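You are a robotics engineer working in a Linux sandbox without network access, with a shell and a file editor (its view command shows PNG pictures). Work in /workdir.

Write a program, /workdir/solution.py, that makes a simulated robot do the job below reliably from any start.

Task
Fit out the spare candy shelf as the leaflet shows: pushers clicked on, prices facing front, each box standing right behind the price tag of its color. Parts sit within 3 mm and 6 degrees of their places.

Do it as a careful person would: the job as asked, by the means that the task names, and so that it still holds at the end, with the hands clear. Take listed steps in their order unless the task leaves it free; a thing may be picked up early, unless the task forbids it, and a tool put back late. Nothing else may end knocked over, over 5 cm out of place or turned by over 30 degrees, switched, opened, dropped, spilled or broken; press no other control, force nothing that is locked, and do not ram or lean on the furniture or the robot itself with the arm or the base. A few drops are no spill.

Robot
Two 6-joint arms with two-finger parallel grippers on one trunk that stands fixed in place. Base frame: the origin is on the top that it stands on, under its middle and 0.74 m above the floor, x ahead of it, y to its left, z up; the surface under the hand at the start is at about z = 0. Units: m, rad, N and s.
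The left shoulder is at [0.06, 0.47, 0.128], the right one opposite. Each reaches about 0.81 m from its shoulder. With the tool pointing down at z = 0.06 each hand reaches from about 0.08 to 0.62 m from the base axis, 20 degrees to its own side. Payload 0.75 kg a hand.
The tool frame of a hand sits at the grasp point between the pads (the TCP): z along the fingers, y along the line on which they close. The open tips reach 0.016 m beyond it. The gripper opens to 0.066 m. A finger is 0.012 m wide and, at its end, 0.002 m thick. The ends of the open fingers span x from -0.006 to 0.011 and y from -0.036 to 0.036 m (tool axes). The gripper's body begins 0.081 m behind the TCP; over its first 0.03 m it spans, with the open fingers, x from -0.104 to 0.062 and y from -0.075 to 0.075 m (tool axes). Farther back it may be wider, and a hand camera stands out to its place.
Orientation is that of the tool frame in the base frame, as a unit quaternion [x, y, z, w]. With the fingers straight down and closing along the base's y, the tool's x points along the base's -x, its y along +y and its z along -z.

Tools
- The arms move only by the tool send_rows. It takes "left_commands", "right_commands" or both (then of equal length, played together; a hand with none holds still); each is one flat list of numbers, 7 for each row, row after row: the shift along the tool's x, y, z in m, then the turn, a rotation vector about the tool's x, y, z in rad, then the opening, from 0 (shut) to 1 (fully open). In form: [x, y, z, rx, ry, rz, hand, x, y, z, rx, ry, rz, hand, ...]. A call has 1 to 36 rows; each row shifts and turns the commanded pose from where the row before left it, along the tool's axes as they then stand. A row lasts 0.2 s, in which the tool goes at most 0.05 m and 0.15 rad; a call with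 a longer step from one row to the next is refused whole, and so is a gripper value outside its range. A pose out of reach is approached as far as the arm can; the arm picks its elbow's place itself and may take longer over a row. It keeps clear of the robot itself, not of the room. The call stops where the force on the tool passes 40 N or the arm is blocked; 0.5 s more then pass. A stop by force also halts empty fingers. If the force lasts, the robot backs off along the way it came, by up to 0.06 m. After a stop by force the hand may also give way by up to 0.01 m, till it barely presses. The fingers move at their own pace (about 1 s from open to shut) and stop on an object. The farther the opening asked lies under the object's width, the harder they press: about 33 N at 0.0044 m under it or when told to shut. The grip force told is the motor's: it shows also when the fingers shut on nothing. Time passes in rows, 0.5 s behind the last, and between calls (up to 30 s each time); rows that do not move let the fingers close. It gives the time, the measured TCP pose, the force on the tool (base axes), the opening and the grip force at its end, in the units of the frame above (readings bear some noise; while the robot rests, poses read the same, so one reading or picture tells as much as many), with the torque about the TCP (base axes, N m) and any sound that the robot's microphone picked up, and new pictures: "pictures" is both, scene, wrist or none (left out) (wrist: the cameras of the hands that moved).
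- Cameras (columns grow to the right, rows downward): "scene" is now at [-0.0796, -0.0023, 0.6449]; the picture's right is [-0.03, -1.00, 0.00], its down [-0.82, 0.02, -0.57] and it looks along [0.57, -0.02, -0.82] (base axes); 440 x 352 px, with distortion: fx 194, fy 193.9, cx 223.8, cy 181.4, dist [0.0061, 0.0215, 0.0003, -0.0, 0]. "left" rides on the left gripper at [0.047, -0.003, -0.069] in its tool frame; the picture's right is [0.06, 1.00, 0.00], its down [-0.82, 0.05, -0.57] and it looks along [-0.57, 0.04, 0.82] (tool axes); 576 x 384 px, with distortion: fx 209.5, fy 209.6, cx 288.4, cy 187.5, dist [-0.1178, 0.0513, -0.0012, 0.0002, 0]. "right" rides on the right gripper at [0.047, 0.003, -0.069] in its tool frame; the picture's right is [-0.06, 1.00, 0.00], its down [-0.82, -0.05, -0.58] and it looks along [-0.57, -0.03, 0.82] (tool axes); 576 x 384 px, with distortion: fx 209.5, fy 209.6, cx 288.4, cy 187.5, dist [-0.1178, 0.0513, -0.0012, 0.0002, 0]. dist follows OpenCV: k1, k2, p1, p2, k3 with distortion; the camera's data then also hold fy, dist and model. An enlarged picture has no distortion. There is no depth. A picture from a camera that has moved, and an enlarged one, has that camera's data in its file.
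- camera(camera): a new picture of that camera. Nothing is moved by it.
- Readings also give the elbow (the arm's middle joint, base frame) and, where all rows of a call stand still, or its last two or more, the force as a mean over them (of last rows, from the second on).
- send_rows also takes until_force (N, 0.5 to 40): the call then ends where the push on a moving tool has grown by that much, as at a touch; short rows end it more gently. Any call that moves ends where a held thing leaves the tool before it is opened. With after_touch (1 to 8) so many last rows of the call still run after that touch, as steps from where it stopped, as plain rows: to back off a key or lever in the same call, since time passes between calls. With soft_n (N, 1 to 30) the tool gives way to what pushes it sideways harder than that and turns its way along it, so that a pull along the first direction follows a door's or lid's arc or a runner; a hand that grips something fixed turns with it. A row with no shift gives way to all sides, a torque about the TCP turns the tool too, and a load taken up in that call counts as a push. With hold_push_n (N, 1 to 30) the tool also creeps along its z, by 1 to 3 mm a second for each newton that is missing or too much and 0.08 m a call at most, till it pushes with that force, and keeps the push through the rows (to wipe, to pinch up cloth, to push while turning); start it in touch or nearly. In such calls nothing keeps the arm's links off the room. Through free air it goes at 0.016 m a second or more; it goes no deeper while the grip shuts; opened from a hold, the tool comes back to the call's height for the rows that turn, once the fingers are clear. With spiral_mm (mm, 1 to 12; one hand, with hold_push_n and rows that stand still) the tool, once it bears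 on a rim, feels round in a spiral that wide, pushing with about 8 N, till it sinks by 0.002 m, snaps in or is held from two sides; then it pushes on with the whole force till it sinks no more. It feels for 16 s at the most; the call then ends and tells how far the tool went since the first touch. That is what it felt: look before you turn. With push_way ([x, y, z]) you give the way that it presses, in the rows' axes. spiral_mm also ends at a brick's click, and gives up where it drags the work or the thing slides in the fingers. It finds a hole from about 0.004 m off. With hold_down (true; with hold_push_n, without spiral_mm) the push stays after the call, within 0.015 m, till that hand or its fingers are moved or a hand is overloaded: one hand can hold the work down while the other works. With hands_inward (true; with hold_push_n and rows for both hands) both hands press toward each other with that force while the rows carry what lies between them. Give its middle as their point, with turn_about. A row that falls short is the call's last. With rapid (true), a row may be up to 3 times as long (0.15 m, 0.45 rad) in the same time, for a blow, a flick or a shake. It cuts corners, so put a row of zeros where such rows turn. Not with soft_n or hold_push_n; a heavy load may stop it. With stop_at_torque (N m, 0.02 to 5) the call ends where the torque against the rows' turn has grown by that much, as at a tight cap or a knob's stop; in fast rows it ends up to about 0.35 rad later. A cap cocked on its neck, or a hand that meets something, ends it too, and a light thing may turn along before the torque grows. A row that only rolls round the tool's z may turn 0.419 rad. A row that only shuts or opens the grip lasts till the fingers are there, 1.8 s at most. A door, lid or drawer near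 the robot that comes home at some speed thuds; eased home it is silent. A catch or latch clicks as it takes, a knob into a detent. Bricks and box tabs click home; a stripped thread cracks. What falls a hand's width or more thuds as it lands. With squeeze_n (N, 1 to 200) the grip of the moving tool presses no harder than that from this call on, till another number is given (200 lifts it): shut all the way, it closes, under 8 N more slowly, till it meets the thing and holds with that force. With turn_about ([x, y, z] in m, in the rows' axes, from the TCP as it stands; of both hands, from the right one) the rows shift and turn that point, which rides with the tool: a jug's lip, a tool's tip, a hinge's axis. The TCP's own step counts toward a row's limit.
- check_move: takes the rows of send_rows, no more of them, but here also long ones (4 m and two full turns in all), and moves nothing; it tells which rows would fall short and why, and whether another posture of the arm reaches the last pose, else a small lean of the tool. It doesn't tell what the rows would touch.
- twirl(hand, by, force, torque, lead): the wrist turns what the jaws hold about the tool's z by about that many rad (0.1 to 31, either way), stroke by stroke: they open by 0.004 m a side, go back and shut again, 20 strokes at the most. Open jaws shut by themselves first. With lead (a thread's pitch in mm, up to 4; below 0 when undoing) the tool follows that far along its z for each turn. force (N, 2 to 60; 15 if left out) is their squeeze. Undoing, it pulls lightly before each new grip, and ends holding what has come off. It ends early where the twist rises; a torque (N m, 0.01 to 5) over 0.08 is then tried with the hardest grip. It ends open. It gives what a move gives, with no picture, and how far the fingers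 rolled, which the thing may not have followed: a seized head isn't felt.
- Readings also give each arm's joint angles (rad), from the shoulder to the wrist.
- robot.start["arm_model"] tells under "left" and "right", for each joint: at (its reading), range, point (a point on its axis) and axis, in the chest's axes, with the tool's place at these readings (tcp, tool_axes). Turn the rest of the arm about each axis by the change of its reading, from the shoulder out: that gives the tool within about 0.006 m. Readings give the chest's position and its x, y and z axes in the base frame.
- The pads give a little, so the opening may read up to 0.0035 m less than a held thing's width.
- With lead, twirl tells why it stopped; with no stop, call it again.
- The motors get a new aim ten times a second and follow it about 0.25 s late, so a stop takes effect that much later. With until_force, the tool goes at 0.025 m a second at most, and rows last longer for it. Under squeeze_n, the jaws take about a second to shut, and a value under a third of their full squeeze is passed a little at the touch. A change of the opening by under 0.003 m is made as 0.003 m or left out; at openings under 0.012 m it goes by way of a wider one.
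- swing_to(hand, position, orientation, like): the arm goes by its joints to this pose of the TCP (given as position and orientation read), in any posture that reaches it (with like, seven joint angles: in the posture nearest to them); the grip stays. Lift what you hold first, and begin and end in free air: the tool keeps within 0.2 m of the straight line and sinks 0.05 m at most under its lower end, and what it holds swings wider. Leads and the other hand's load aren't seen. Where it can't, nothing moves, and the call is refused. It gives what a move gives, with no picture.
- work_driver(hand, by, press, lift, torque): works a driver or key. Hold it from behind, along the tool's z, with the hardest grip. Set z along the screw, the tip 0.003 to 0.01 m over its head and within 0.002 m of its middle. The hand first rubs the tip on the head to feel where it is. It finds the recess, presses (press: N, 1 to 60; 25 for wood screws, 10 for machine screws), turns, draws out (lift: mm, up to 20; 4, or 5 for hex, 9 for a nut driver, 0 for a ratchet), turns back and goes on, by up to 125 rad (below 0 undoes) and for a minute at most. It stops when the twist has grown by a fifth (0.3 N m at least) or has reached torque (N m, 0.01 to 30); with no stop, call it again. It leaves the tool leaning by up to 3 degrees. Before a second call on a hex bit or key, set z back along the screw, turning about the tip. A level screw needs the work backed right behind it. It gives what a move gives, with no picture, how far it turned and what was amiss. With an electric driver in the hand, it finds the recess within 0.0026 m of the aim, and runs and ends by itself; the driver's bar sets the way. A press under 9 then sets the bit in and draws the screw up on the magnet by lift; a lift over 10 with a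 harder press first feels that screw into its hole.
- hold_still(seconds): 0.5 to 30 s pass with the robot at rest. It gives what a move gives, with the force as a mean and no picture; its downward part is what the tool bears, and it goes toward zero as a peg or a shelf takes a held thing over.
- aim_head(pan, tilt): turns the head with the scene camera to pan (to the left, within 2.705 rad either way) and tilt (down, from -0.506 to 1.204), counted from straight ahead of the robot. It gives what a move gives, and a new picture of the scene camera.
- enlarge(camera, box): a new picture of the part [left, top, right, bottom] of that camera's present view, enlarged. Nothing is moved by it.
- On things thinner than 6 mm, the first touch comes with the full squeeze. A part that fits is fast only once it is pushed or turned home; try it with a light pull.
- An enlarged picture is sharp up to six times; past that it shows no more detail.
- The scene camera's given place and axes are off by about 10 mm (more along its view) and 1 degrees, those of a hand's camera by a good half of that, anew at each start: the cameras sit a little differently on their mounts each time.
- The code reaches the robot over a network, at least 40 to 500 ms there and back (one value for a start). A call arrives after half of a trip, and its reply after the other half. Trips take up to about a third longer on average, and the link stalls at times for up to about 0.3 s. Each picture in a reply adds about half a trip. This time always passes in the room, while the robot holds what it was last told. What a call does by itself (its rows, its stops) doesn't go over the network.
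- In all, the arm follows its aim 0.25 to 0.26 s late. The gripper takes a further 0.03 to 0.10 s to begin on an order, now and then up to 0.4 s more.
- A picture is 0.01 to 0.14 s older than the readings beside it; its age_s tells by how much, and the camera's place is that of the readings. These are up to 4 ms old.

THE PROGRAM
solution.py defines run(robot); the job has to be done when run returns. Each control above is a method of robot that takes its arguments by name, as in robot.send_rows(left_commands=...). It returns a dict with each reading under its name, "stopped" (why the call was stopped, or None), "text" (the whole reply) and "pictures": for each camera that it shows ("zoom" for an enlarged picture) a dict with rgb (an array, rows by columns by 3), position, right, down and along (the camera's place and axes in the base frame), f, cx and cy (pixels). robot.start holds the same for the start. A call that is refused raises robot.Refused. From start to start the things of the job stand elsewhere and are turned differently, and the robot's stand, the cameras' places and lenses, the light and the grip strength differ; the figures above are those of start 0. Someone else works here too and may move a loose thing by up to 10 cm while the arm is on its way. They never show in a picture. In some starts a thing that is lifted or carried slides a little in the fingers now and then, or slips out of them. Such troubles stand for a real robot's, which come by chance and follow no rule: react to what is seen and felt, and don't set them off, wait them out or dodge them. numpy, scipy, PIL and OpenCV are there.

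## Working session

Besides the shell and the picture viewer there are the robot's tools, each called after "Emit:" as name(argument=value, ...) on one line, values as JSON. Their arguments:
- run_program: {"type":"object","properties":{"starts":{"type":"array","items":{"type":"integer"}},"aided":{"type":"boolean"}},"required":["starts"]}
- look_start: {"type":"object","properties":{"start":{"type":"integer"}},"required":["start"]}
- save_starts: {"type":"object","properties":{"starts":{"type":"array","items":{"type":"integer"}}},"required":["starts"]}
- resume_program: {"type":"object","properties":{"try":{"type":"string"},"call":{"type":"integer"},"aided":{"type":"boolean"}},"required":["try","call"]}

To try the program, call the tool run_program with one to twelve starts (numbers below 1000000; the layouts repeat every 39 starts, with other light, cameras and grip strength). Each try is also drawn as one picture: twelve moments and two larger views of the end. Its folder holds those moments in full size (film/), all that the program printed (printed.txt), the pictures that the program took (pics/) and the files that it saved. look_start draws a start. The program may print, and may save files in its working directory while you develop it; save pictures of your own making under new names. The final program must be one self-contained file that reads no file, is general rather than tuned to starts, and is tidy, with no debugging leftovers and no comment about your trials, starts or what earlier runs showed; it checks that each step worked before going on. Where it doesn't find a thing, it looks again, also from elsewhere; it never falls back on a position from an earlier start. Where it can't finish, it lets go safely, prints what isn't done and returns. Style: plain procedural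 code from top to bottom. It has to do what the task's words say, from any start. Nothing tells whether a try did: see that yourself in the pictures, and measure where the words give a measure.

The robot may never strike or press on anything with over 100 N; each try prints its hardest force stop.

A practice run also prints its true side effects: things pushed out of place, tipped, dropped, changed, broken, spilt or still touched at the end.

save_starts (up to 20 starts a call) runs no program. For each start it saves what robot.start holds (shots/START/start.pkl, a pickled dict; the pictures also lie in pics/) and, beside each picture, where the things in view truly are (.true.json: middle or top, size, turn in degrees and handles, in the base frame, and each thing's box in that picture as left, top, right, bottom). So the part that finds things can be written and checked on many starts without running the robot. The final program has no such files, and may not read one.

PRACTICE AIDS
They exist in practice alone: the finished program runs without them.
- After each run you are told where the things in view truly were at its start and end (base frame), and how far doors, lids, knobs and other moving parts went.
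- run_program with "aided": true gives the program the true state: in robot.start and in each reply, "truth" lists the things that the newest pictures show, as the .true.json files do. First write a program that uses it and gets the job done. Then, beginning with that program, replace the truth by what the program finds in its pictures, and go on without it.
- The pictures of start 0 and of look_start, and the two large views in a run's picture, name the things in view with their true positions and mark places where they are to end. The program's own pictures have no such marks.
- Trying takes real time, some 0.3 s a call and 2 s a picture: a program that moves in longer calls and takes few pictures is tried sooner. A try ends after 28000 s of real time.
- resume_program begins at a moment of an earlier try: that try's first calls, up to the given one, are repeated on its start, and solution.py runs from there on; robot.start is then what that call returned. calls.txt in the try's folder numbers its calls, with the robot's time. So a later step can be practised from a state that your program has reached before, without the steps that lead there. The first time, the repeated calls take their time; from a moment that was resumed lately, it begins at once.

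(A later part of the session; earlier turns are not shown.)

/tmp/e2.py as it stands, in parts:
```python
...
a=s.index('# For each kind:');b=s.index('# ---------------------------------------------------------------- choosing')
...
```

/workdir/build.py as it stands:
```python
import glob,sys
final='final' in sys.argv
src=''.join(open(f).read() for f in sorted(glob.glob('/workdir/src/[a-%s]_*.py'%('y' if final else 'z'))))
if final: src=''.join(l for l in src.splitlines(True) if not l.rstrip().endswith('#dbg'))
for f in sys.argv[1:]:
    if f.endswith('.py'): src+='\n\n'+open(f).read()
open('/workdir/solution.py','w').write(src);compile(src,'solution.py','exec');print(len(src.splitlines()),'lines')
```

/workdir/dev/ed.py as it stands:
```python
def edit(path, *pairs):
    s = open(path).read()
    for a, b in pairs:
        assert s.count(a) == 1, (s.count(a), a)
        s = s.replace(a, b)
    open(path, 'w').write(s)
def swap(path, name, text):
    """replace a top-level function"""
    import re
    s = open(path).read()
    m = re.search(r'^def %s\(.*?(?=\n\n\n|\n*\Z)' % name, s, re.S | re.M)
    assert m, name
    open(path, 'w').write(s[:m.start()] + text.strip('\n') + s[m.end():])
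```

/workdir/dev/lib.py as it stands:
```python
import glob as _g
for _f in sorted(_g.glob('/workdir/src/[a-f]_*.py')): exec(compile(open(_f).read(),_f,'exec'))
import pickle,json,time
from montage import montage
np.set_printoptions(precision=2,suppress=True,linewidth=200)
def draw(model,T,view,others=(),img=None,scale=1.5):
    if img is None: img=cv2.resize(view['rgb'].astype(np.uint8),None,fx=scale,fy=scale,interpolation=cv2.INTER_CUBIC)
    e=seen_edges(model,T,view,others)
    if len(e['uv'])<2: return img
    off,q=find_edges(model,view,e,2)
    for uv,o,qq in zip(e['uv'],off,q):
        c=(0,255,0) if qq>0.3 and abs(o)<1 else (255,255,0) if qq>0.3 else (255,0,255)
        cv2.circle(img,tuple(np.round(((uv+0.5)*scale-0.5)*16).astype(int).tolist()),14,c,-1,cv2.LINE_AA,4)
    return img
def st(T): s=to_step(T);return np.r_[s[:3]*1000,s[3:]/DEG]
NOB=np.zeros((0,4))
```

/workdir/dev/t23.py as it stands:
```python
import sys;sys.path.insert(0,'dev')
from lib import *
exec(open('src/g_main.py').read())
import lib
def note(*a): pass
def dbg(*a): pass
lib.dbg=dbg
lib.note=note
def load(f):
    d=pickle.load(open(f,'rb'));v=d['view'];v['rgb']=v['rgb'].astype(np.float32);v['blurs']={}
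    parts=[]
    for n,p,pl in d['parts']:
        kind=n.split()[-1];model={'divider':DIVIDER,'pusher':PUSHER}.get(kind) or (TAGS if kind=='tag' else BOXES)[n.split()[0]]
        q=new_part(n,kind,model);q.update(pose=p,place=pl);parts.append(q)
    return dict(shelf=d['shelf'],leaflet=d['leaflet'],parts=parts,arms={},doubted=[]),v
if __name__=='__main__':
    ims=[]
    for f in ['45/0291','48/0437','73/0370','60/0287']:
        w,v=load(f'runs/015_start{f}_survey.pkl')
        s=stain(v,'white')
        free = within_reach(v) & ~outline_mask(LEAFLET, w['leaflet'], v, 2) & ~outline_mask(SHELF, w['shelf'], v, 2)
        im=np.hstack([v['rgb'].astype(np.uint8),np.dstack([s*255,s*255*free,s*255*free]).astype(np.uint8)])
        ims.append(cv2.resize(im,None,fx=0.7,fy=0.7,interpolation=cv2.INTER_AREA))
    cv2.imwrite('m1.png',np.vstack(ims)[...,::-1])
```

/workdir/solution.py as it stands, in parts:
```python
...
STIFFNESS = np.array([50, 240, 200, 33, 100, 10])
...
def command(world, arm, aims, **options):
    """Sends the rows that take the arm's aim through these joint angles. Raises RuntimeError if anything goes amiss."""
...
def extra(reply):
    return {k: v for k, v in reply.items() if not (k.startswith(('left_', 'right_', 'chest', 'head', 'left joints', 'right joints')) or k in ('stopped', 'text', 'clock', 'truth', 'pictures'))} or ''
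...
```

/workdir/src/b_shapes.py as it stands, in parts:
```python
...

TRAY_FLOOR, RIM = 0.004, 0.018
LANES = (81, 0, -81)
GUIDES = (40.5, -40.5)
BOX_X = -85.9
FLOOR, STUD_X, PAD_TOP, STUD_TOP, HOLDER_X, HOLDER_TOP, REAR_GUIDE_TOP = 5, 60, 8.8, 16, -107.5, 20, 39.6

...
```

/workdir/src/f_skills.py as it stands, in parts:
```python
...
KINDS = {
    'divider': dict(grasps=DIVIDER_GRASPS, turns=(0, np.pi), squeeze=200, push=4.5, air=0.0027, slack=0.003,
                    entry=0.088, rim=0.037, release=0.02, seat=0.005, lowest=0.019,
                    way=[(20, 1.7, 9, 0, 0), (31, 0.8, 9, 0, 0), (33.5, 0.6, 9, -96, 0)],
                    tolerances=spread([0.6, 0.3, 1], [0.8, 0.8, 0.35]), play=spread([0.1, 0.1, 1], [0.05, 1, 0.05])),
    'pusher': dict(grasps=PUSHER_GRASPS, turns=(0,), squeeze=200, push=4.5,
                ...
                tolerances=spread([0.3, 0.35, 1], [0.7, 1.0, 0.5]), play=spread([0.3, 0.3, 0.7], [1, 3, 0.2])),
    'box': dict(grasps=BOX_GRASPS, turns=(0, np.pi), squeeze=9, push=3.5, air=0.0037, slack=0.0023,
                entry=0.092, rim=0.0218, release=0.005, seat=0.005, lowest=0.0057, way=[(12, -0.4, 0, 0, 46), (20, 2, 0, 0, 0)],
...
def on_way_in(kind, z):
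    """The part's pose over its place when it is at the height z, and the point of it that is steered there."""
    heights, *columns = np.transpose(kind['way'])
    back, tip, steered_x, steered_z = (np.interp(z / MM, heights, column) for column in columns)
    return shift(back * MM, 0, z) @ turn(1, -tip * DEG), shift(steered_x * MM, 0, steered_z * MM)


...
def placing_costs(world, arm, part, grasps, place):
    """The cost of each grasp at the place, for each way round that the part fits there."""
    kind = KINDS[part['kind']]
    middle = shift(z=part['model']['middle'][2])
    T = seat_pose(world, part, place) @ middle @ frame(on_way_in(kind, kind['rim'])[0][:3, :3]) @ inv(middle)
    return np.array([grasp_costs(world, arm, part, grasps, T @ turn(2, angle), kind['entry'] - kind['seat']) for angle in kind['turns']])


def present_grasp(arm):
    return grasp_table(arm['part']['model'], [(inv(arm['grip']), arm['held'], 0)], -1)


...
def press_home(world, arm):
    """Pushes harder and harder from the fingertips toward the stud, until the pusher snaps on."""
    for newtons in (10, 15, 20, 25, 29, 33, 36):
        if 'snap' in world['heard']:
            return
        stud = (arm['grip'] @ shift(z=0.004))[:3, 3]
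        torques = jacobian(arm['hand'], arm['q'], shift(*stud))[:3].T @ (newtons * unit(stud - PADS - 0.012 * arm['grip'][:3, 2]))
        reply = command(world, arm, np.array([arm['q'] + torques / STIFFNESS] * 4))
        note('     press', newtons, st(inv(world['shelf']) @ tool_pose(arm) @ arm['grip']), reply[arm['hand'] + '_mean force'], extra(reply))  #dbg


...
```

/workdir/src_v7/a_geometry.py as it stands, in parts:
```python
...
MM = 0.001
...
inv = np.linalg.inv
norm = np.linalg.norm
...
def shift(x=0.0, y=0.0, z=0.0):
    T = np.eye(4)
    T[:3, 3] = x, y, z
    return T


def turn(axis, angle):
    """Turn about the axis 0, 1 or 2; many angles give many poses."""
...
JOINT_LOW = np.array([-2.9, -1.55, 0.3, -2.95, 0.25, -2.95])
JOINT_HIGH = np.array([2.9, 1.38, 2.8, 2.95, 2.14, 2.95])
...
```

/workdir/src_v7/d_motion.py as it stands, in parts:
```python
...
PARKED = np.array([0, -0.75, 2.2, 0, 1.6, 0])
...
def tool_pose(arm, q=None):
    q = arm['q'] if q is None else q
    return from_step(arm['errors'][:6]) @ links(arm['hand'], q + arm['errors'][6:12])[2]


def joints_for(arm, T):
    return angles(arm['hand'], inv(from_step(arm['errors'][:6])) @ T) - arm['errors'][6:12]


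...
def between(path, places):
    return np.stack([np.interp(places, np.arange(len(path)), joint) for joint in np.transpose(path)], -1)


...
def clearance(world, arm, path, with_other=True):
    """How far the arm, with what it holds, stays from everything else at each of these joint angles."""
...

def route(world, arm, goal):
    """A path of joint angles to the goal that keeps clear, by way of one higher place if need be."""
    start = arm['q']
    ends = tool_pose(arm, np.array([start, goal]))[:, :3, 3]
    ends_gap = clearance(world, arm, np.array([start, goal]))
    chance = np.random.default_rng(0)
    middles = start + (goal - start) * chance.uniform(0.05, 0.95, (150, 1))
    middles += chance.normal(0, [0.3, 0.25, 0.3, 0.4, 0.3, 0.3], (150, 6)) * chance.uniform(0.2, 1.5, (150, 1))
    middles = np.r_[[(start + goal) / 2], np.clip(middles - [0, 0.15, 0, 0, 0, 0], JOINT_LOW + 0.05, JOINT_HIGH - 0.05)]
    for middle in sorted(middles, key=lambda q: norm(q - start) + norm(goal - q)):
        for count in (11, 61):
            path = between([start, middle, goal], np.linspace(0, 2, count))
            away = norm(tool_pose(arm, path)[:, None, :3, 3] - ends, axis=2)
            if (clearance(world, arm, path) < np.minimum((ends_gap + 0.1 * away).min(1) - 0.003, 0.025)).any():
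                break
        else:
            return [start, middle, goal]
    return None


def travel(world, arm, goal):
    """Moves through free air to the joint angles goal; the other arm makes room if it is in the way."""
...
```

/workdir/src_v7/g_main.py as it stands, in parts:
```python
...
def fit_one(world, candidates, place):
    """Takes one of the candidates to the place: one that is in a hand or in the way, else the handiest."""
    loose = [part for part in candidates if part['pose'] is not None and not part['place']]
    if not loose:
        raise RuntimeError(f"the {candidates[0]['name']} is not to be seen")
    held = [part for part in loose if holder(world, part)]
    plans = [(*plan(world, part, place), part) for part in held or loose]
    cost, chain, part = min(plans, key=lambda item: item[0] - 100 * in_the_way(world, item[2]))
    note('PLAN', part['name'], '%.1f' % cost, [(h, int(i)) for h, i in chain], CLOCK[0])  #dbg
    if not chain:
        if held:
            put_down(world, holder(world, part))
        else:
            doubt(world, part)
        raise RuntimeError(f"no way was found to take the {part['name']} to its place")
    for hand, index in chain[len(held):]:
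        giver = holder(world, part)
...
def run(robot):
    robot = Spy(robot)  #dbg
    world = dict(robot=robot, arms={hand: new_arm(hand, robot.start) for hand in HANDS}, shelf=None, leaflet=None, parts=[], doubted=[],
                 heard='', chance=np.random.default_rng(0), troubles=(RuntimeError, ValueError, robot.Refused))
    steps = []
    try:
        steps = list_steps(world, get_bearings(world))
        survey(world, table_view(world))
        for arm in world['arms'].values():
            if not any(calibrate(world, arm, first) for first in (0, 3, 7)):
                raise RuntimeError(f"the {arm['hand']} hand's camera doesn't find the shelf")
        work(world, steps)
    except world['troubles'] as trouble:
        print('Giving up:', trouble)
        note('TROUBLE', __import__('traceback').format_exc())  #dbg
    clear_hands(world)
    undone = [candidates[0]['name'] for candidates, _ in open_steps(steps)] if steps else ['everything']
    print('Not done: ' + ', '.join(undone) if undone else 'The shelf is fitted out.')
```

Emit:
run_program(starts=[163,172,176,182])

```text
start 163: the program ran to its end; ended at 442 s after 251 calls; force stops 0; side effects: cs box0 broken; picture: runs/028_start163/film.png
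truly, at the start (base frame, m): lane divider middle [0.369, 0.296, 0.033], turned -97.0 degrees; lane divider middle [0.363, 0.242, 0.033], turned -97.0 degrees; red price tag middle [0.433, -0.335, 0.023], turned -98.0 degrees; raisin box middle [0.331, -0.427, 0.05], turned -98.0 degrees; green price tag middle [0.259, -0.311, 0.023], turned -98.0 degrees; mint box middle [0.435, -0.433, 0.05], turned 178.0 degrees; yellow price tag middle [0.346, -0.323, 0.023], turned -98.0 degrees; fruit chew box middle [0.244, -0.415, 0.05], turned -98.0 degrees; lane pusher middle [0.264, 0.173, 0.036], turned -97.0 degrees; lane pusher middle [0.351, 0.163, 0.036], turned -97.0 degrees; lane pusher middle [0.439, 0.152, 0.036], turned -97.0 degrees; spare candy shelf middle [0.36, -0.072, 0.03], turned -96.0 degrees; divider tray middle [0.36, 0.217, 0.009], turned -97.0 degrees; candy tray middle [0.338, -0.377, 0.007], turned -98.0 degrees; candy shelf leaflet middle [0.627, 0.2, 0.133], turned -96.0 degrees
truly, at the end (base frame, m): lane divider middle [0.369, 0.296, 0.033], turned -97.0 degrees; lane divider middle [0.363, 0.242, 0.033], turned -97.0 degrees; red price tag middle [0.433, -0.335, 0.023], turned -98.0 degrees; raisin box middle [0.329, -0.426, 0.05], turned -91.0 degrees; green price tag middle [0.259, -0.311, 0.023], turned -98.0 degrees; mint box middle [0.269, -0.063, 0.051], turned -95.0 degrees; yellow price tag middle [0.346, -0.323, 0.023], turned -98.0 degrees; fruit chew box middle [0.259, -0.142, 0.051], turned -95.0 degrees; lane pusher middle [0.264, 0.173, 0.036], turned -97.0 degrees; lane pusher middle [0.351, 0.163, 0.036], turned -97.0 degrees; lane pusher middle [0.439, 0.152, 0.036], turned -97.0 degrees; candy tray middle [0.338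, -0.377, 0.007], turned -98.0 degrees; divider tray middle [0.36, 0.217, 0.009], turned -97.0 degrees
the fingers missed the red box
the fingers missed the red box
the fingers missed the red box
red box 200 [None, None]
green box 22 [None, 0.0238]
yellow box 15 [None, 0.0241]
Not done: divider, divider, pusher, pusher, pusher, red price tag, green price tag, yellow price tag, red box

start 172: the program ran to its end; ended at 453 s after 277 calls; force stops 0; side effects: cs box0 broken; picture: runs/028_start172/film.png
truly, at the start (base frame, m): lane divider middle [0.374, 0.306, 0.033], turned -91.0 degrees; lane divider middle [0.373, 0.251, 0.033], turned -91.0 degrees; red price tag middle [0.511, -0.33, 0.023], turned -102.0 degrees; raisin box middle [0.402, -0.413, 0.05], turned -102.0 degrees; green price tag middle [0.339, -0.292, 0.023], turned -102.0 degrees; mint box middle [0.498, -0.451, 0.05], turned -30.0 degrees; yellow price tag middle [0.425, -0.311, 0.023], turned -102.0 degrees; fruit chew box middle [0.316, -0.395, 0.05], turned -102.0 degrees; lane pusher middle [0.281, 0.173, 0.036], turned -91.0 degrees; lane pusher middle [0.355, 0.189, 0.022], turned 140.0 degrees; lane pusher middle [0.457, 0.169, 0.036], turned -91.0 degrees; spare candy shelf middle [0.376, -0.059, 0.03], turned -91.0 degrees; divider tray middle [0.372, 0.226, 0.009], turned -91.0 degrees; candy shelf leaflet middle [0.617, 0.236, 0.133], turned -91.0 degrees; candy tray middle [0.413, -0.365, 0.007], turned -102.0 degrees
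truly, at the end (base frame, m): lane divider middle [0.374, 0.306, 0.033], turned -91.0 degrees; lane divider middle [0.373, 0.251, 0.033], turned -91.0 degrees; red price tag middle [0.511, -0.33, 0.023], turned -102.0 degrees; raisin box middle [0.396, -0.412, 0.05], turned -103.0 degrees; green price tag middle [0.339, -0.292, 0.023], turned -102.0 degrees; mint box middle [0.285, -0.056, 0.051], turned 88.0 degrees; yellow price tag middle [0.425, -0.311, 0.023], turned -102.0 degrees; fruit chew box middle [0.282, -0.139, 0.051], turned -91.0 degrees; lane pusher middle [0.281, 0.173, 0.036], turned -91.0 degrees; lane pusher middle [0.355, 0.189, 0.022], turned 140.0 degrees; lane pusher middle [0.457, 0.169, 0.036], turned -91.0 degrees; candy tray middle [0.413, -0.364, 0.007], turned -102.0 degrees; divider tray middle [0.372, 0.226, 0.009], turned -91.0 degrees
the fingers missed the red box
the fingers missed the red box
the fingers missed the red box
red box 200 [None, None]
green box 22 [None, 0.0228]
yellow box 15 [None, 0.0237]
Not done: divider, divider, pusher, pusher, pusher, red price tag, green price tag, yellow price tag, red box

start 176: the program ran to its end; ended at 459 s after 262 calls; force stops 0; side effects: cs box0 broken; picture: runs/028_start176/film.png
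truly, at the start (base frame, m): lane divider middle [0.346, 0.351, 0.033], turned -94.0 degrees; lane divider middle [0.342, 0.296, 0.033], turned -94.0 degrees; red price tag middle [0.498, -0.283, 0.023], turned -72.0 degrees; raisin box middle [0.445, -0.41, 0.05], turned -72.0 degrees; green price tag middle [0.33, -0.336, 0.023], turned -72.0 degrees; mint box middle [0.529, -0.383, 0.05], turned -72.0 degrees; yellow price tag middle [0.414, -0.31, 0.023], turned -72.0 degrees; fruit chew box middle [0.361, -0.436, 0.05], turned -72.0 degrees; lane pusher middle [0.246, 0.223, 0.036], turned -94.0 degrees; lane pusher middle [0.334, 0.216, 0.036], turned -94.0 degrees; lane pusher middle [0.422, 0.21, 0.036], turned -94.0 degrees; spare candy shelf middle [0.38, -0.042, 0.03], turned -87.0 degrees; divider tray middle [0.34, 0.271, 0.009], turned -94.0 degrees; candy tray middle [0.43, -0.362, 0.007], turned -72.0 degrees; candy shelf leaflet middle [0.599, 0.269, 0.133], turned -87.0 degrees
truly, at the end (base frame, m): lane divider middle [0.346, 0.351, 0.033], turned -94.0 degrees; lane divider middle [0.342, 0.296, 0.033], turned -94.0 degrees; red price tag middle [0.498, -0.283, 0.023], turned -72.0 degrees; raisin box middle [0.445, -0.409, 0.05], turned -66.0 degrees; green price tag middle [0.33, -0.336, 0.023], turned -72.0 degrees; mint box middle [0.289, -0.049, 0.051], turned -87.0 degrees; yellow price tag middle [0.414, -0.31, 0.023], turned -72.0 degrees; fruit chew box middle [0.292, -0.127, 0.051], turned 93.0 degrees; lane pusher middle [0.246, 0.223, 0.036], turned -94.0 degrees; lane pusher middle [0.334, 0.216, 0.036], turned -94.0 degrees; lane pusher middle [0.422, 0.21, 0.036], turned -94.0 degrees; divider tray middle [0.34, 0.271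, 0.009], turned -94.0 degrees; candy tray middle [0.43, -0.362, 0.007], turned -72.0 degrees
the fingers missed the red box
the fingers missed the red box
the fingers missed the red box
red box 200 [None, None]
green box 22 [None, 0.0228]
yellow box 15 [None, 0.0238]
Not done: divider, divider, pusher, pusher, pusher, red price tag, green price tag, yellow price tag, red box

start 182: the program ran to its end; ended at 467 s after 256 calls; force stops 0; side effects: none; picture: runs/028_start182/film.png
truly, at the start (base frame, m): lane divider middle [0.273, 0.373, 0.033], turned -79.0 degrees; lane divider middle [0.284, 0.319, 0.033], turned -79.0 degrees; red price tag middle [0.5, -0.23, 0.023], turned -94.0 degrees; raisin box middle [0.406, -0.329, 0.05], turned -94.0 degrees; green price tag middle [0.325, -0.219, 0.023], turned -94.0 degrees; mint box middle [0.494, -0.335, 0.05], turned -94.0 degrees; yellow price tag middle [0.412, -0.225, 0.023], turned -94.0 degrees; fruit chew box middle [0.332, -0.344, 0.05], turned 113.0 degrees; lane pusher middle [0.211, 0.223, 0.036], turned -79.0 degrees; lane pusher middle [0.296, 0.264, 0.022], turned -4.0 degrees; lane pusher middle [0.384, 0.257, 0.036], turned -79.0 degrees; spare candy shelf middle [0.368, -0.004, 0.03], turned -81.0 degrees; candy tray middle [0.409, -0.279, 0.007], turned -94.0 degrees; divider tray middle [0.289, 0.294, 0.009], turned -79.0 degrees; candy shelf leaflet middle [0.552, 0.32, 0.133], turned -81.0 degrees
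truly, at the end (base frame, m): lane divider middle [0.273, 0.373, 0.033], turned -79.0 degrees; lane divider middle [0.284, 0.319, 0.033], turned -79.0 degrees; red price tag middle [0.5, -0.23, 0.023], turned -94.0 degrees; raisin box middle [0.405, -0.329, 0.05], turned -93.0 degrees; green price tag middle [0.325, -0.219, 0.023], turned -94.0 degrees; mint box middle [0.277, -0.02, 0.051], turned 100.0 degrees; yellow price tag middle [0.412, -0.225, 0.023], turned -94.0 degrees; fruit chew box middle [0.289, -0.097, 0.051], turned -80.0 degrees; lane pusher middle [0.211, 0.223, 0.036], turned -79.0 degrees; lane pusher middle [0.296, 0.264, 0.022], turned -4.0 degrees; lane pusher middle [0.384, 0.257, 0.036], turned -79.0 degrees; divider tray middle [0.289, 0.294, 0.009], turned -79.0 degrees; candy tray middle [0.409, -0.279, 0.007], turned -94.0 degrees; candy shelf leaflet middle [0.552, 0.32, 0.133], turned -81.0 degrees
the fingers missed the red box
the fingers missed the red box
the fingers missed the red box
red box 200 [None, None]
green box 22 [None, 0.0239]
yellow box 15 [None, 0.0242]
Not done: divider, divider, pusher, pusher, pusher, red price tag, green price tag, yellow price tag, red box
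```

```bash
cd /workdir && ls runs/027_start182/*.pkl | tail -14 | tr '\n' ' '; cat > dev/t78.py <<'E'
from t23 import *
import glob
f=sorted(glob.glob('runs/027_start182/*_survey.pkl'))[-1]
w,v=load(f);d=pickle.load(open('runs/027_start182/0784_grip.pkl','rb'));w['arms']={h:dict(a,part=None) for h,a in d['arms'].items()}
part=w['parts'][9];arm=w['arms']['right'];arm.update(part=part,grip=inv(tool_pose(arm))@d['T']);part['pose']=d['T'];place=(BOX_X*MM,0);kind=KINDS['box']
c=placing_costs(w, arm, part, present_grasp(arm), place);print(c)
g0=arm['grip']
for t in kind['turns']:
    arm['grip']=g0@turn(2,t)
    entry = w['shelf'] @ shift(*place) @ on_way_in(kind, kind['entry'])[0]
    q=joints_for(arm, entry @ inv(arm['grip']));print(arm['q'],q,w['arms']['left']['q'],route(w,arm,q))
    print(clearance(w,arm,between([arm['q'],q],np.linspace(0,1,15)))*1000)
    print('via park',route(w,arm,PARKED) is not None,route(w,dict(arm,q=PARKED),q) is not None)
E
PYTHONPATH=$PYTHONPATH:dev python3 dev/t78.py
```

```text
runs/027_start182/0767_seek.pkl runs/027_start182/0770_seek.pkl runs/027_start182/0773_take.pkl runs/027_start182/0775_take.pkl runs/027_start182/0784_grip.pkl runs/027_start182/0788_grip.pkl runs/027_start182/0791_take.pkl runs/027_start182/0794_take.pkl runs/027_start182/0803_grip.pkl runs/027_start182/0807_take.pkl runs/027_start182/0811_take.pkl runs/027_start182/0829_grip.pkl runs/027_start182/0837_grip.pkl runs/027_start182/0856_grip.pkl [[1.22]
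 [1.19]]
[ 1.35  0.35  2.29 -2.39  1.48  0.58] [1.06 0.69 0.86 0.13 1.58 2.53] [ 0.06 -0.78  2.23 -0.03  1.59  0.06] None
[47.65 32.28 22.86 26.28 29.65 35.1  42.62 45.46 33.44 25.33 12.69  3.16 -2.5  -4.04 19.5 ]
via park True False
[ 1.35  0.35  2.29 -2.39  1.48  0.58] [ 1.09  0.76  0.75  0.04  1.69 -0.58] [ 0.06 -0.78  2.23 -0.03  1.59  0.06] None
[47.65 31.86 33.05 29.24 36.22 39.94 40.89 42.78 44.47 31.38 32.19 19.66  7.5  -6.88 19.5 ]
via park True True
```

```bash
cd /workdir && cat > /tmp/e.py <<'E'
exec(open('dev/ed.py').read())
swap('src/d_motion.py','route','''def route(world, arm, goal):
    """A path of joint angles to the goal that keeps clear, by way of one or two higher places if need be."""
    start, upward = arm['q'], np.array([0, -1, 0, 0, 0, 0])
    ends = tool_pose(arm, np.array([start, goal]))[:, :3, 3]
    ends_gap = clearance(world, arm, np.array([start, goal]))
    chance = np.random.default_rng(0)
    middles = start + (goal - start) * chance.uniform(0.05, 0.95, (150, 1))
    middles += chance.normal(0, [0.3, 0.25, 0.3, 0.4, 0.3, 0.3], (150, 6)) * chance.uniform(0.2, 1.5, (150, 1))
    middles = sorted([(start + goal) / 2, *(middles + 0.15 * upward)], key=lambda q: norm(q - start) + norm(goal - q))
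    arches = [[start + lift * upward, goal + lift * upward] for lift in (0.1, 0.2, 0.35, 0.5)]
    for stops in [[middle] for middle in middles] + arches:
        way = [start, *np.clip(stops, JOINT_LOW + 0.05, JOINT_HIGH - 0.05), goal]
        for count in (11, 61):
            path = between(way, np.linspace(0, len(way) - 1, count))
            away = norm(tool_pose(arm, path)[:, None, :3, 3] - ends, axis=2)
            if (clearance(world, arm, path) < np.minimum((ends_gap + 0.1 * away).min(1) - 0.003, 0.025)).any():
                break
        else:
            return way
    return None
''')
edit('src/f_skills.py',("squeeze=9,","squeeze=12,"))
E
python3 /tmp/e.py; PYTHONPATH=$PYTHONPATH:dev python3 dev/t78.py;  awk '/PLAN green price/{f=1} /PLAN red box/{f=0} f' runs/027_start168/log.txt | grep -v "view\|stock\|shelf" | cut -c1-130 | head -90
```

```text
[[1.22]
 [1.19]]
[ 1.35  0.35  2.29 -2.39  1.48  0.58] [1.06 0.69 0.86 0.13 1.58 2.53] [ 0.06 -0.78  2.23 -0.03  1.59  0.06] [array([ 1.35,  0.35,  2.29, -2.39,  1.48,  0.58]), array([ 1.35,  0.15,  2.29, -2.39,  1.48,  0.58]), array([1.06, 0.49, 0.86, 0.13, 1.58, 2.53]), array([1.06, 0.69, 0.86, 0.13, 1.58, 2.53])]
[47.65 32.28 22.86 26.28 29.65 35.1  42.62 45.46 33.44 25.33 12.69  3.16 -2.5  -4.04 19.5 ]
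via park True True
[ 1.35  0.35  2.29 -2.39  1.48  0.58] [ 1.09  0.76  0.75  0.04  1.69 -0.58] [ 0.06 -0.78  2.23 -0.03  1.59  0.06] [array([ 1.35,  0.35,  2.29, -2.39,  1.48,  0.58]), array([ 1.35,  0.15,  2.29, -2.39,  1.48,  0.58]), array([ 1.09,  0.56,  0.75,  0.04,  1.69, -0.58]), array([ 1.09,  0.76,  0.75,  0.04,  1.69, -0.58])]
[47.65 31.86 33.05 29.24 36.22 39.94 40.89 42.78 44.47 31.38 32.19 19.66  7.5  -6.88 19.5 ]
via park True True
PLAN green price tag 1.8 [('right', 165)] 969.9
   0510_take green price tag like 0.85 moved [-0.9  0.1  0.3  0.1  0.1 -0.1] 981.7
   0513_take green price tag like 0.86 moved [ 0.3 -0.1 -0.   0.1 -0.2  0. ] 986.5
   closed 0.0019 [ 1.7 -0.1  1.1  0.2  0.2 -0.5]
   0524_grip green price tag like 0.83 moved [-0.4 -1.2 -0.2 -1.  -0.1  0.7] 1009.4
   0532_grip green price tag like 0.81 moved [ 0.   0.1  0.4 -0.8 -0.1  0.5] 1019.1
     lower [-1.2 -0.7  0.2  0.9 -0.4] z 25.5 [-0.4  1.7  2.2] 
     lower [ 0.4  0.  -0.2  1.1 -0.3] z 25.8 [-2.2 -6.7 -0.5] 
     lower [ 0.3 -0.1 -0.3  1.1 -0.4] z 24.0 [-0.9 -6.2  0.1] 
     lower [-0.2  1.3 -0.   1.  -0.4] z 23.1 [1.4 3.  1.1] 
     lower [-0.8 -0.4 -0.1  1.1 -0.3] z 20.2 [0.4 4.2 0.7] 
     lower [ 0.   0.6  0.3  0.9 -0.2] z 18.8 [-0.3  2.1  1.8] 
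     lower [-0.1  1.   0.5  0.9 -0.3] z 18.1 [-0.8  1.1  3.7] 
     lower [-0.4  1.1  0.7  0.9 -0.3] z 17.7 [-0.9  2.6 10.5] 
   NOT IN [-0.4  1.1  9.7  0.7  0.9 -0.3]
   0547_grip green price tag like 0.83 moved [-0.  -0.   0.1 -0.   0.  -0.2] 1040.7
     lower [ 0.   0.1  0.1  1.2 -0.3] z 21.1 [1.1 2.5 1.3] 
     lower [-0.3  0.2  0.3  1.1 -0.2] z 19.6 [1.1 1.9 1.6] 
     lower [-0.1  0.8  0.5  1.  -0.2] z 18.1 [-0.5  1.3  4.1] 
     lower [-0.4  0.7  0.6  1.1 -0.3] z 17.6 [-0.1  0.9 10.3] 
   NOT IN [-0.4  0.7  9.6  0.6  1.1 -0.3]
   0559_grip green price tag like 0.85 moved [ 0.   0.1 -0.2  0.2  0.1 -0.4] 1056.9
     lower [-0.9  0.8 -0.2  1.1  0.1] z 23.6 [1.5 4.7 0.4] 
     lower [ 0.  -0.2 -0.2  1.1  0.1] z 21.8 [0.3 4.2 0.3] 
     lower [0.7 0.9 0.2 0.9 0.1] z 20.8 [-0.3  2.5  1.3] 
     lower [0.4 0.7 0.3 0.9 0.1] z 19.6 [0.8 1.5 2. ] 
     lower [-0.8  0.2  0.2  0.9  0.2] z 17.7 [0.9 1.6 3. ] 
     lower [-0.8  0.3  0.3  0.9  0.3] z 17.6 [-1.6 -2.4  6.4] 
   NOT IN [-0.5  0.6  9.6  0.3  0.9  0.3]
   0571_grip green price tag like 0.84 moved [-0.5  0.1  0.2  0.3  0.4 -0.4] 1073.0
   0580_grip green price tag like 0.84 moved [ 0.4 -0.3 -0.2 -0.4 -0.3  0.4] 1085.0
     lower [-0.2 -0.2  0.3  0.4 -0.8] z 28.2 [ 0.8 -0.3  2. ] 
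     lower [-0.1  0.3  0.2  0.4 -0.9] z 26.5 [0.5 0.1 2. ] 
     lower [ 0.1  0.6  0.3  0.4 -0.9] z 24.8 [-0.2  0.4  2.2] 
     lower [ 1.3  0.8  0.4  0.3 -0.8] z 22.8 [-0.5  1.2  2.8] 
     lower [ 0.7 -0.   0.4  0.4 -0.8] z 21.4 [0.7 0.9 2.4] 
     lower [-1.  -0.6  0.3  0.4 -0.8] z 19.3 [0.7 0.8 2.2] 
     lower [-0.7  0.6 -0.3  0.6 -0.7] z 17.7 [-2.2 -6.8  0.9] 
     lower [-0.6  0.7 -0.3  0.7 -0.6] z 17.4 [-3.1 -8.4  3.7] 
     lower [-0.7  0.6 -0.3  0.7 -0.6] z 14.8 [-0.2  2.6  1.8] 
     lower [-0.6  0.6 -0.   0.6 -0.6] z 13.3 [-0.1  4.2  1.6] 
     lower [-0.5  0.7  0.   0.7 -0.5] z 12.5 [-0.9  3.1  1.7] 
     lower [-0.5  0.6  0.2  0.6 -0.5] z 11.6 [-1.   1.9  2.5] 
     lower [-0.7 -0.1  0.2  0.6 -0.4] z 9.3 [-1.4  0.1  2.1] 
     lower [-0.6 -0.2  0.1  0.6 -0.4] z 8.8 [-1.7  0.   2. ] 
     lower [-0.2 -0.4  0.1  0.6 -0.4] z 7.8 [-2.2 -2.5  4.6] 
     lower [-0.2 -0.2  0.1  0.6 -0.4] z 7.7 [-3.2 -5.7  8. ] 
     lower [-0.1 -0.1  0.1  0.6 -0.4] z 7.7 [-4.  -9.5 11.4] 
   0602_grip green price tag like 0.83 moved [-0.3  0.4  0.1  0.1  0.3 -0.6] 1117.7
   0609_done green price tag like 0.89 off [ 0.2  0.  -0.2 -0.1  0.8 -0.2] 1126.9
PLAN yellow price tag 1.6 [('right', 135)] 1142.9
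   0623_take yellow price tag like 0.82 moved [-0.4 -0.1  0.8  0.1 -0.  -0.2] 1154.3
   0628_take yellow price tag like 0.86 moved [ 0.  -0.9  0.8  0.  -0.1 -0.1] 1162.5
   closed 0.0019 [-0.1  0.2 -0.7 -0.3  0.3  1. ]
   0639_grip yellow price tag like 0.82 moved [-1.4 -0.8  3.9 -0.6  0.8 -0.1] 1182.0
   0649_grip yellow price tag like 0.83 moved [ 0.3  0.1 -0.   0.1 -0.   0.2] 1194.5
     lower [ 0.1 -0.3 -0.2  0.1  0. ] z 26.3 [0.9 0.2 2.5] 
     lower [ 0.  -0.3 -0.2  0.1  0. ] z 24.4 [1.1 0.3 2.6] 
     lower [ 0.2  0.6 -0.2  0.1 -0. ] z 22.3 [0.8 0.4 2.2] 
     lower [-0.2 -0.3 -0.1  0.  -0. ] z 20.7 [0.7 0.7 2.2] 
     lower [ 0.   0.  -0.2  0.1  0. ] z 19.2 [0.2 0.4 2. ] 
     lower [ 0.1  0.5 -0.1  0.1 -0. ] z 18.2 [0.6 0.9 7.9] 
   NOT IN [ 0.1  0.5 10.2 -0.1  0.1 -0. ]
   0663_grip yellow price tag like 0.80 moved [ 0.1  0.1  0.   0.1 -0.   0.1] 1214.0
     lower [ 0.7  1.  -0.8  0.2 -0.1] z 25.3 [ 1.1  6.3 -0.9] 
     lower [ 0.4  0.1 -0.7  0.2 -0.1] z 23.5 [ 1.4  5.7 -0.5] 
     lower [ 0.2 -0.3 -0.5  0.1 -0.1] z 21.8 [1.8 4.3 0.1] 
     lower [ 0.3 -0.1 -0.2 -0.1 -0.1] z 19.9 [1.3 2.3 1.3] 
     lower [ 0.6  0.6  0.1 -0.2 -0.1] z 18.5 [1.  0.3 3.9] 
     lower [ 0.6  0.4  0.1 -0.3 -0.1] z 18.3 [ 0.8 -0.2 11.4] 
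   NOT IN [ 0.6  0.4 10.3  0.1 -0.3 -0.1]
   0675_grip yellow price tag like 0.79 moved [-0.1 -0.2 -0.  -0.  -0.1 -0. ] 1230.1
     lower [ 0.1  0.4 -0.6  0.1 -0.1] z 22.7 [ 1.1  5.  -0.3] 
     lower [ 0.5 -0.  -0.4  0.  -0. ] z 21.4 [0.6 4.1 0.3] 
     lower [ 0.3 -0.4 -0.2 -0.1 -0. ] z 18.8 [1.7 2.7 0.9] 
     lower [ 0.1 -0.2 -0.3 -0.  -0.1] z 17.8 [ 0.1 -3.3  2.2] 
     lower [ 0.1 -0.2 -0.3 -0.1 -0. ] z 17.8 [-0.8 -7.1  4.8] 
     lower [ 0.1 -0.3 -0.6  0.1 -0.1] z 14.0 [-0.7 -5.   0.2] 
     lower [-0.3 -0.4 -0.4  0.  -0. ] z 12.5 [1.6 1.8 1.2] 
     lower [-0.  -0.5 -0.6  0.1 -0. ] z 11.1 [-0.4 -3.4  1.6] 
     lower [-0.1 -0.1 -0.7  0.2 -0. ] z 8.9 [-0.3 -5.2  1.8] 
     lower [ 0.1 -0.1 -0.8  0.1  0. ] z 8.7 [ -1.7 -11.2   7.7] 
   0690_grip yellow price tag like 0.62 moved [-0.1  0.1 -0.4 -0.6  0.6 -0.3] 1250.8
   0697_done yellow price tag like 0.76 off [-1.2  0.4  0.8 -0.7 -5.   0.3] 1259.7
```

```bash
cd /workdir && cp -r src src_v8 && python3 build.py final && (python3 -m pyflakes solution.py 2>&1 | head); grep -n "note(\|dbg\|CLOCK\|[^a-z_]st(\|extra(\|pickle\|open(" solution.py; python3 - <<'E'
import ast,re,collections
src=open('/workdir/solution.py').read();t=ast.parse(src)
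names=collections.Counter(n.id for n in ast.walk(t) if isinstance(n,ast.Name) and isinstance(n.ctx,ast.Load))
for n in t.body:
    if isinstance(n,ast.FunctionDef):
        if not names[n.name]: print('unused func',n.name)
        st={x.id for x in ast.walk(n) if isinstance(x,ast.Name) and isinstance(x.ctx,ast.Store)}|{a.arg for a in n.args.args}
        ld={x.id for x in ast.walk(n) if isinstance(x,ast.Name) and isinstance(x.ctx,ast.Load)}
        if st-ld-{'_'}: print('unused local',n.name,st-ld-{'_'})
    elif isinstance(n,ast.Assign):
        for x in ast.walk(n):
            if isinstance(x,ast.Name) and isinstance(x.ctx,ast.Store) and not names[x.id]: print('unused const',x.id)
import builtins
defined={x.id for x in ast.walk(t) if isinstance(x,ast.Name) and isinstance(x.ctx,ast.Store)}|{n.name for n in ast.walk(t) if isinstance(n,ast.FunctionDef)}|{a.arg for a in ast.walk(t) if isinstance(a,ast.arg)}|set(dir(builtins))
print('undefined',set(names)-defined)
print(max(map(len,src.splitlines())))
E
grep -n "#" solution.py | cut -c1-170
```

```text
1903 lines
python3.13: No module named pyflakes
unused const STUD_TOP
unused const HOLDER_TOP
unused local press_home {'reply'}
unused local fit_one {'cost'}
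undefined {'itertools', 'np', 'refusal', 'Rotation', 'cv2', 'least_squares', 'ConvexHull'}
144
20:# ---------------------------------------------------------------- poses
72:# ---------------------------------------------------------------- arm kinematics
110:# ---------------------------------------------------------------- shapes of the things (millimetres)
223:# The pictures on it: where their middles lie across and up, their width, their height and how dark they are.
235:# The green box is white at its foot.
246:# ---------------------------------------------------------------- the robot as a set of balls (x, y, z, radius)
283:# ---------------------------------------------------------------- fitting shapes to pictures
597:# ---------------------------------------------------------------- driving the arms
787:# ---------------------------------------------------------------- keeping clear
870:# ---------------------------------------------------------------- looking
1102:# ---------------------------------------------------------------- learning where the hands truly are
1159:# ---------------------------------------------------------------- seeking a part that is lost
1226:# ---------------------------------------------------------------- ways to hold the parts (millimetres)
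1271:# For each kind, as heights over the shelf's foot: where it is carried in, meets its rim, is let go, rests, and how low it may be led.
1272:# Its way in lists, for some heights, how far back it keeps, how far its front is tipped down and which point (x, z) is steered.
1273:# 'push' is the force that tells that it has come down, 'air' the gap that may then be left under it; 'play' is how freely it can
1274:# move once it is in its place, 'slack' how far from there it may be seen.
1292:# ---------------------------------------------------------------- choosing the grasps
1397:# ---------------------------------------------------------------- taking a part
1542:# ---------------------------------------------------------------- setting a part into the shelf
1687:# How far aside a part is tried, one time after the other: along x, along y, and at its ends by turning it.
1747:# ---------------------------------------------------------------- the job
```

```bash
cd /workdir && cat > /tmp/e.py <<'E'
exec(open('dev/ed.py').read())
edit('src/b_shapes.py',("FLOOR, STUD_X, PAD_TOP, STUD_TOP, HOLDER_X, HOLDER_TOP, REAR_GUIDE_TOP = 5, 60, 8.8, 16, -107.5, 20, 39.6","FLOOR, PAD_TOP, REAR_GUIDE_TOP = 5, 8.8, 39.6"),
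 ("BOX_X = -85.9\n","STUD_X, BOX_X, HOLDER_X = 60, -85.9, -107.5\n"),("TRAY_FLOOR, RIM = 0.004, 0.018","TRAY_FLOOR, RIM = 4 * MM, 18 * MM"))
edit('src/f_skills.py',("        reply = command(world, arm, np.array([arm['q'] + torques / STIFFNESS] * 4))","        command(world, arm, np.array([arm['q'] + torques / STIFFNESS] * 4))"),
 (", reply[arm['hand'] + '_mean force'], extra(reply))  #dbg",")  #dbg"))
edit('src/g_main.py',("    cost, chain, part = min(plans","    _, chain, part = min(plans"),("'%.1f' % cost","'%.1f' % _"),
 ("troubles=(RuntimeError, ValueError, robot.Refused))","troubles=(RuntimeError, ValueError, IndexError, cv2.error, robot.Refused))"))
E
python3 /tmp/e.py && python3 build.py final && sed -n '/^def show/,/^def close_on/p' solution.py && sed -n '/^# -* the job/,$p' solution.py
```

```text
1903 lines
def show(world, arm):
    """Holds a part's faces up to the head in turn, until its print has been read."""
    part, poses = arm['part'], MEETINGS @ shift(*-arm['part']['model']['middle'])
    for side in (1, -1, 1, -1):
        q = joints_for(arm, poses @ inv(arm['grip']))
        facing = side * (unit(MEETINGS[:, :3, 3] - world['scene'][:3, 3]) * poses[:, :3, 0]).sum(1)
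        costs = awkwardness(q) - 2 * facing + world['chance'].random(len(q))
        q = q[np.argsort(costs)[:30]]
        q = q[(joint_room(q) > 0.05) & (clearance(world, arm, q, False) > 0.03)]
        if len(q):
            travel(world, arm, q[0])
            views = held_views(world, arm)
            see_grip(world, arm, views)
            for view in views:
                read_print(world, part, view)
        if not part['unread']:
            return
    raise RuntimeError(f"the print of the {part['name']} can't be made out")


def put_down(world, arm):
    """Lays the held part down where it was taken from or in front of the shelf, as it will lie firmly if the hand can."""
    part, grasp = arm['part'], present_grasp(arm)
    poses = [shift(*spot, TRAY_FLOOR + 0.002) @ turn(2, angle) @ rest for rest in part['model']['rests'][::-1] + leaning_poses(part['model'])
             for spot in (part['origin'], (0.14, 0.1), (0.14, -0.1)) for angle in np.arange(0, 360, 30) * DEG]
    others = obstacles(world, part)
    for T in poses:
        if plane_distance(others, apply(T, part['model']['points'])).min() > 0.01 and grasp_costs(world, arm, part, grasp, T, LIFT)[0] < np.inf:
            travel(world, arm, joints_for(arm, shift(z=LIFT) @ T @ inv(arm['grip'])))
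            slide(world, arm, T @ inv(arm['grip']), 0.3)
            let_go(world, arm)
            part.update(pose=None, fallen=True)
            return
    raise RuntimeError(f"there is no room to put the {part['name']} down")


def close_on(world, arm, part, index):
# ---------------------------------------------------------------- the job

HEAD_AIMS = ((0, 0.95), (0.15, 0.9), (-0.15, 0.9), (0, 0.8))
TRIES = 9


def new_part(name, kind, model):
    """'place' is where on the shelf the part has been set; 'shunned' holds extra costs of grasps that have failed."""
    shunned = {hand: np.zeros(len(KINDS[kind]['grasps']['poses'])) for hand in HANDS}
    return dict(name=name, kind=kind, model=model, pose=None, place=None, fallen=False, unread=False, backdrop=None, shunned=shunned)


def get_bearings(world):
    """Finds the shelf and reads the leaflet, turning the head if need be. Gives the lanes' colours."""
    for arm in world['arms'].values():
        drive(world, arm, [arm['q'], PARKED])
    for pan, tilt in HEAD_AIMS:
        world.update(scene=camera_place(world['robot'].aim_head(pan=pan, tilt=tilt)['pictures']['scene']), shelf=None, leaflet=None)
        view = table_view(world)
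        seen = find_shelf(world, view, spread(15, 2), 0.65)
        if seen is not None:
            world['shelf'] = level(seen)
            view['T'] = world['scene'] = world['shelf'] @ inv(seen) @ world['scene']
            find_leaflet(world, view)
            colours = world['leaflet'] is not None and read_leaflet(world)
            if colours:
                return colours
    raise RuntimeError('the shelf or its leaflet is not to be seen')


def list_steps(world, colours):
    """The leaflet's steps: the parts that will do for each, and its place on the shelf."""
    dividers = [new_part('divider', 'divider', DIVIDER) for _ in GUIDES]
    pushers = [new_part('pusher', 'pusher', PUSHER) for _ in LANES]
    tags = [new_part(f'{colour} price tag', 'tag', TAGS[colour]) for colour in colours]
    boxes = [new_part(f'{colour} box', 'box', BOXES[colour]) for colour in colours]
    world['parts'] = dividers + pushers + tags + boxes
    return ([(dividers, (0, y * MM)) for y in GUIDES] + [(pushers, (STUD_X * MM, y * MM)) for y in LANES]
            + [([tag], (HOLDER_X * MM, y * MM)) for tag, y in zip(tags, LANES)]
            + [([box], (BOX_X * MM, y * MM)) for box, y in zip(boxes, LANES)])


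def open_steps(steps):
    return [(candidates, place) for candidates, place in steps if all(part['place'] != place for part in candidates)]


def take_stock(world):
    """With the arms out of the way, checks the parts that have been set in and finds the others."""
    park(world)
    follow_shelf(world)
    view = look(world, 'scene', apply(world['shelf'], SHELF['corners']), 0.03)
    for part in world['parts']:
        if part['place'] and part['kind'] != 'pusher':
            check_place(world, part, [view])
    view = table_view(world)
    find_leaflet(world, view)
    survey(world, view)
    for part in world['parts']:
        if part['pose'] is None:
            seek(world, part, view)


def in_the_way(world, part):
    return part['fallen'] or abs((inv(world['shelf']) @ part['pose'])[:2, 3]).max() < 0.125


def fit_one(world, candidates, place):
    """Takes one of the candidates to the place: one that is in a hand or in the way, else the handiest."""
    loose = [part for part in candidates if part['pose'] is not None and not part['place']]
    if not loose:
        raise RuntimeError(f"the {candidates[0]['name']} is not to be seen")
    held = [part for part in loose if holder(world, part)]
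    plans = [(*plan(world, part, place), part) for part in held or loose]
    _, chain, part = min(plans, key=lambda item: item[0] - 100 * in_the_way(world, item[2]))
    if not chain:
        if held:
            put_down(world, holder(world, part))
        else:
            doubt(world, part)
        raise RuntimeError(f"no way was found to take the {part['name']} to its place")
    for hand, index in chain[len(held):]:
        giver = holder(world, part)
        if giver and part['unread']:
            break
        if giver:
            q = meeting(world, part, giver, inv(giver['grip']), index)
            if q is None:
                raise RuntimeError(f"no place was found to pass the {part['name']} from hand to hand")
            travel(world, giver, q)
            see_grip(world, giver, held_views(world, giver))
        take(world, world['arms'][hand], part, index)
    if part['unread']:
        show(world, holder(world, part))
    else:
        set_in(world, holder(world, part), part, place)


def draw_back(world):
    for arm in world['arms'].values():
        if tool_pose(arm)[2, 3] < 0.14:
            rise(world, arm, 0.15 - tool_pose(arm)[2, 3])


def next_step(world, steps, tries):
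    """Of the open steps of the kind that is due: one for a part that is in a hand, else the one tried least."""
    due = [step for step in open_steps(steps) if step[0][0]['kind'] == open_steps(steps)[0][0][0]['kind']]
    return min(due, key=lambda step: (not any(holder(world, part) for part in step[0]), tries[step[1]]))


def work(world, steps):
    """Does the steps that are still open, over and over, till none is left or one has been tried too often."""
    tries = {place: 0 for _, place in steps}
    while max(tries.values()) < TRIES:
        place = steps[-1][1]
        try:
            draw_back(world)
            if not any(arm['part'] for arm in world['arms'].values()):
                take_stock(world)
            if not open_steps(steps):
                return
            candidates, place = next_step(world, steps, tries)
            fit_one(world, candidates, place)
        except world['troubles'] as trouble:
            print('Trying again:', trouble)
        tries[place] += 1


def clear_hands(world):
    """Puts down what the hands still hold and takes them out of the way."""
    for _ in range(3):
        try:
            draw_back(world)
            for arm in world['arms'].values():
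                if arm['part']:
                    put_down(world, arm)
            park(world)
            return
        except world['troubles'] as trouble:
            print('The hands are not clear yet:', trouble)


def run(robot):
    world = dict(robot=robot, arms={hand: new_arm(hand, robot.start) for hand in HANDS}, shelf=None, leaflet=None, parts=[], doubted=[],
                 heard='', chance=np.random.default_rng(0), troubles=(RuntimeError, ValueError, IndexError, cv2.error, robot.Refused))
    steps = []
    try:
        steps = list_steps(world, get_bearings(world))
        survey(world, table_view(world))
        for arm in world['arms'].values():
            if not any(calibrate(world, arm, first) for first in (0, 3, 7)):
                raise RuntimeError(f"the {arm['hand']} hand's camera doesn't find the shelf")
        work(world, steps)
    except world['troubles'] as trouble:
        print('Giving up:', trouble)
    clear_hands(world)
    undone = [candidates[0]['name'] for candidates, _ in open_steps(steps)] if steps else ['everything']
    print('Not done: ' + ', '.join(undone) if undone else 'The shelf is fitted out.')
```

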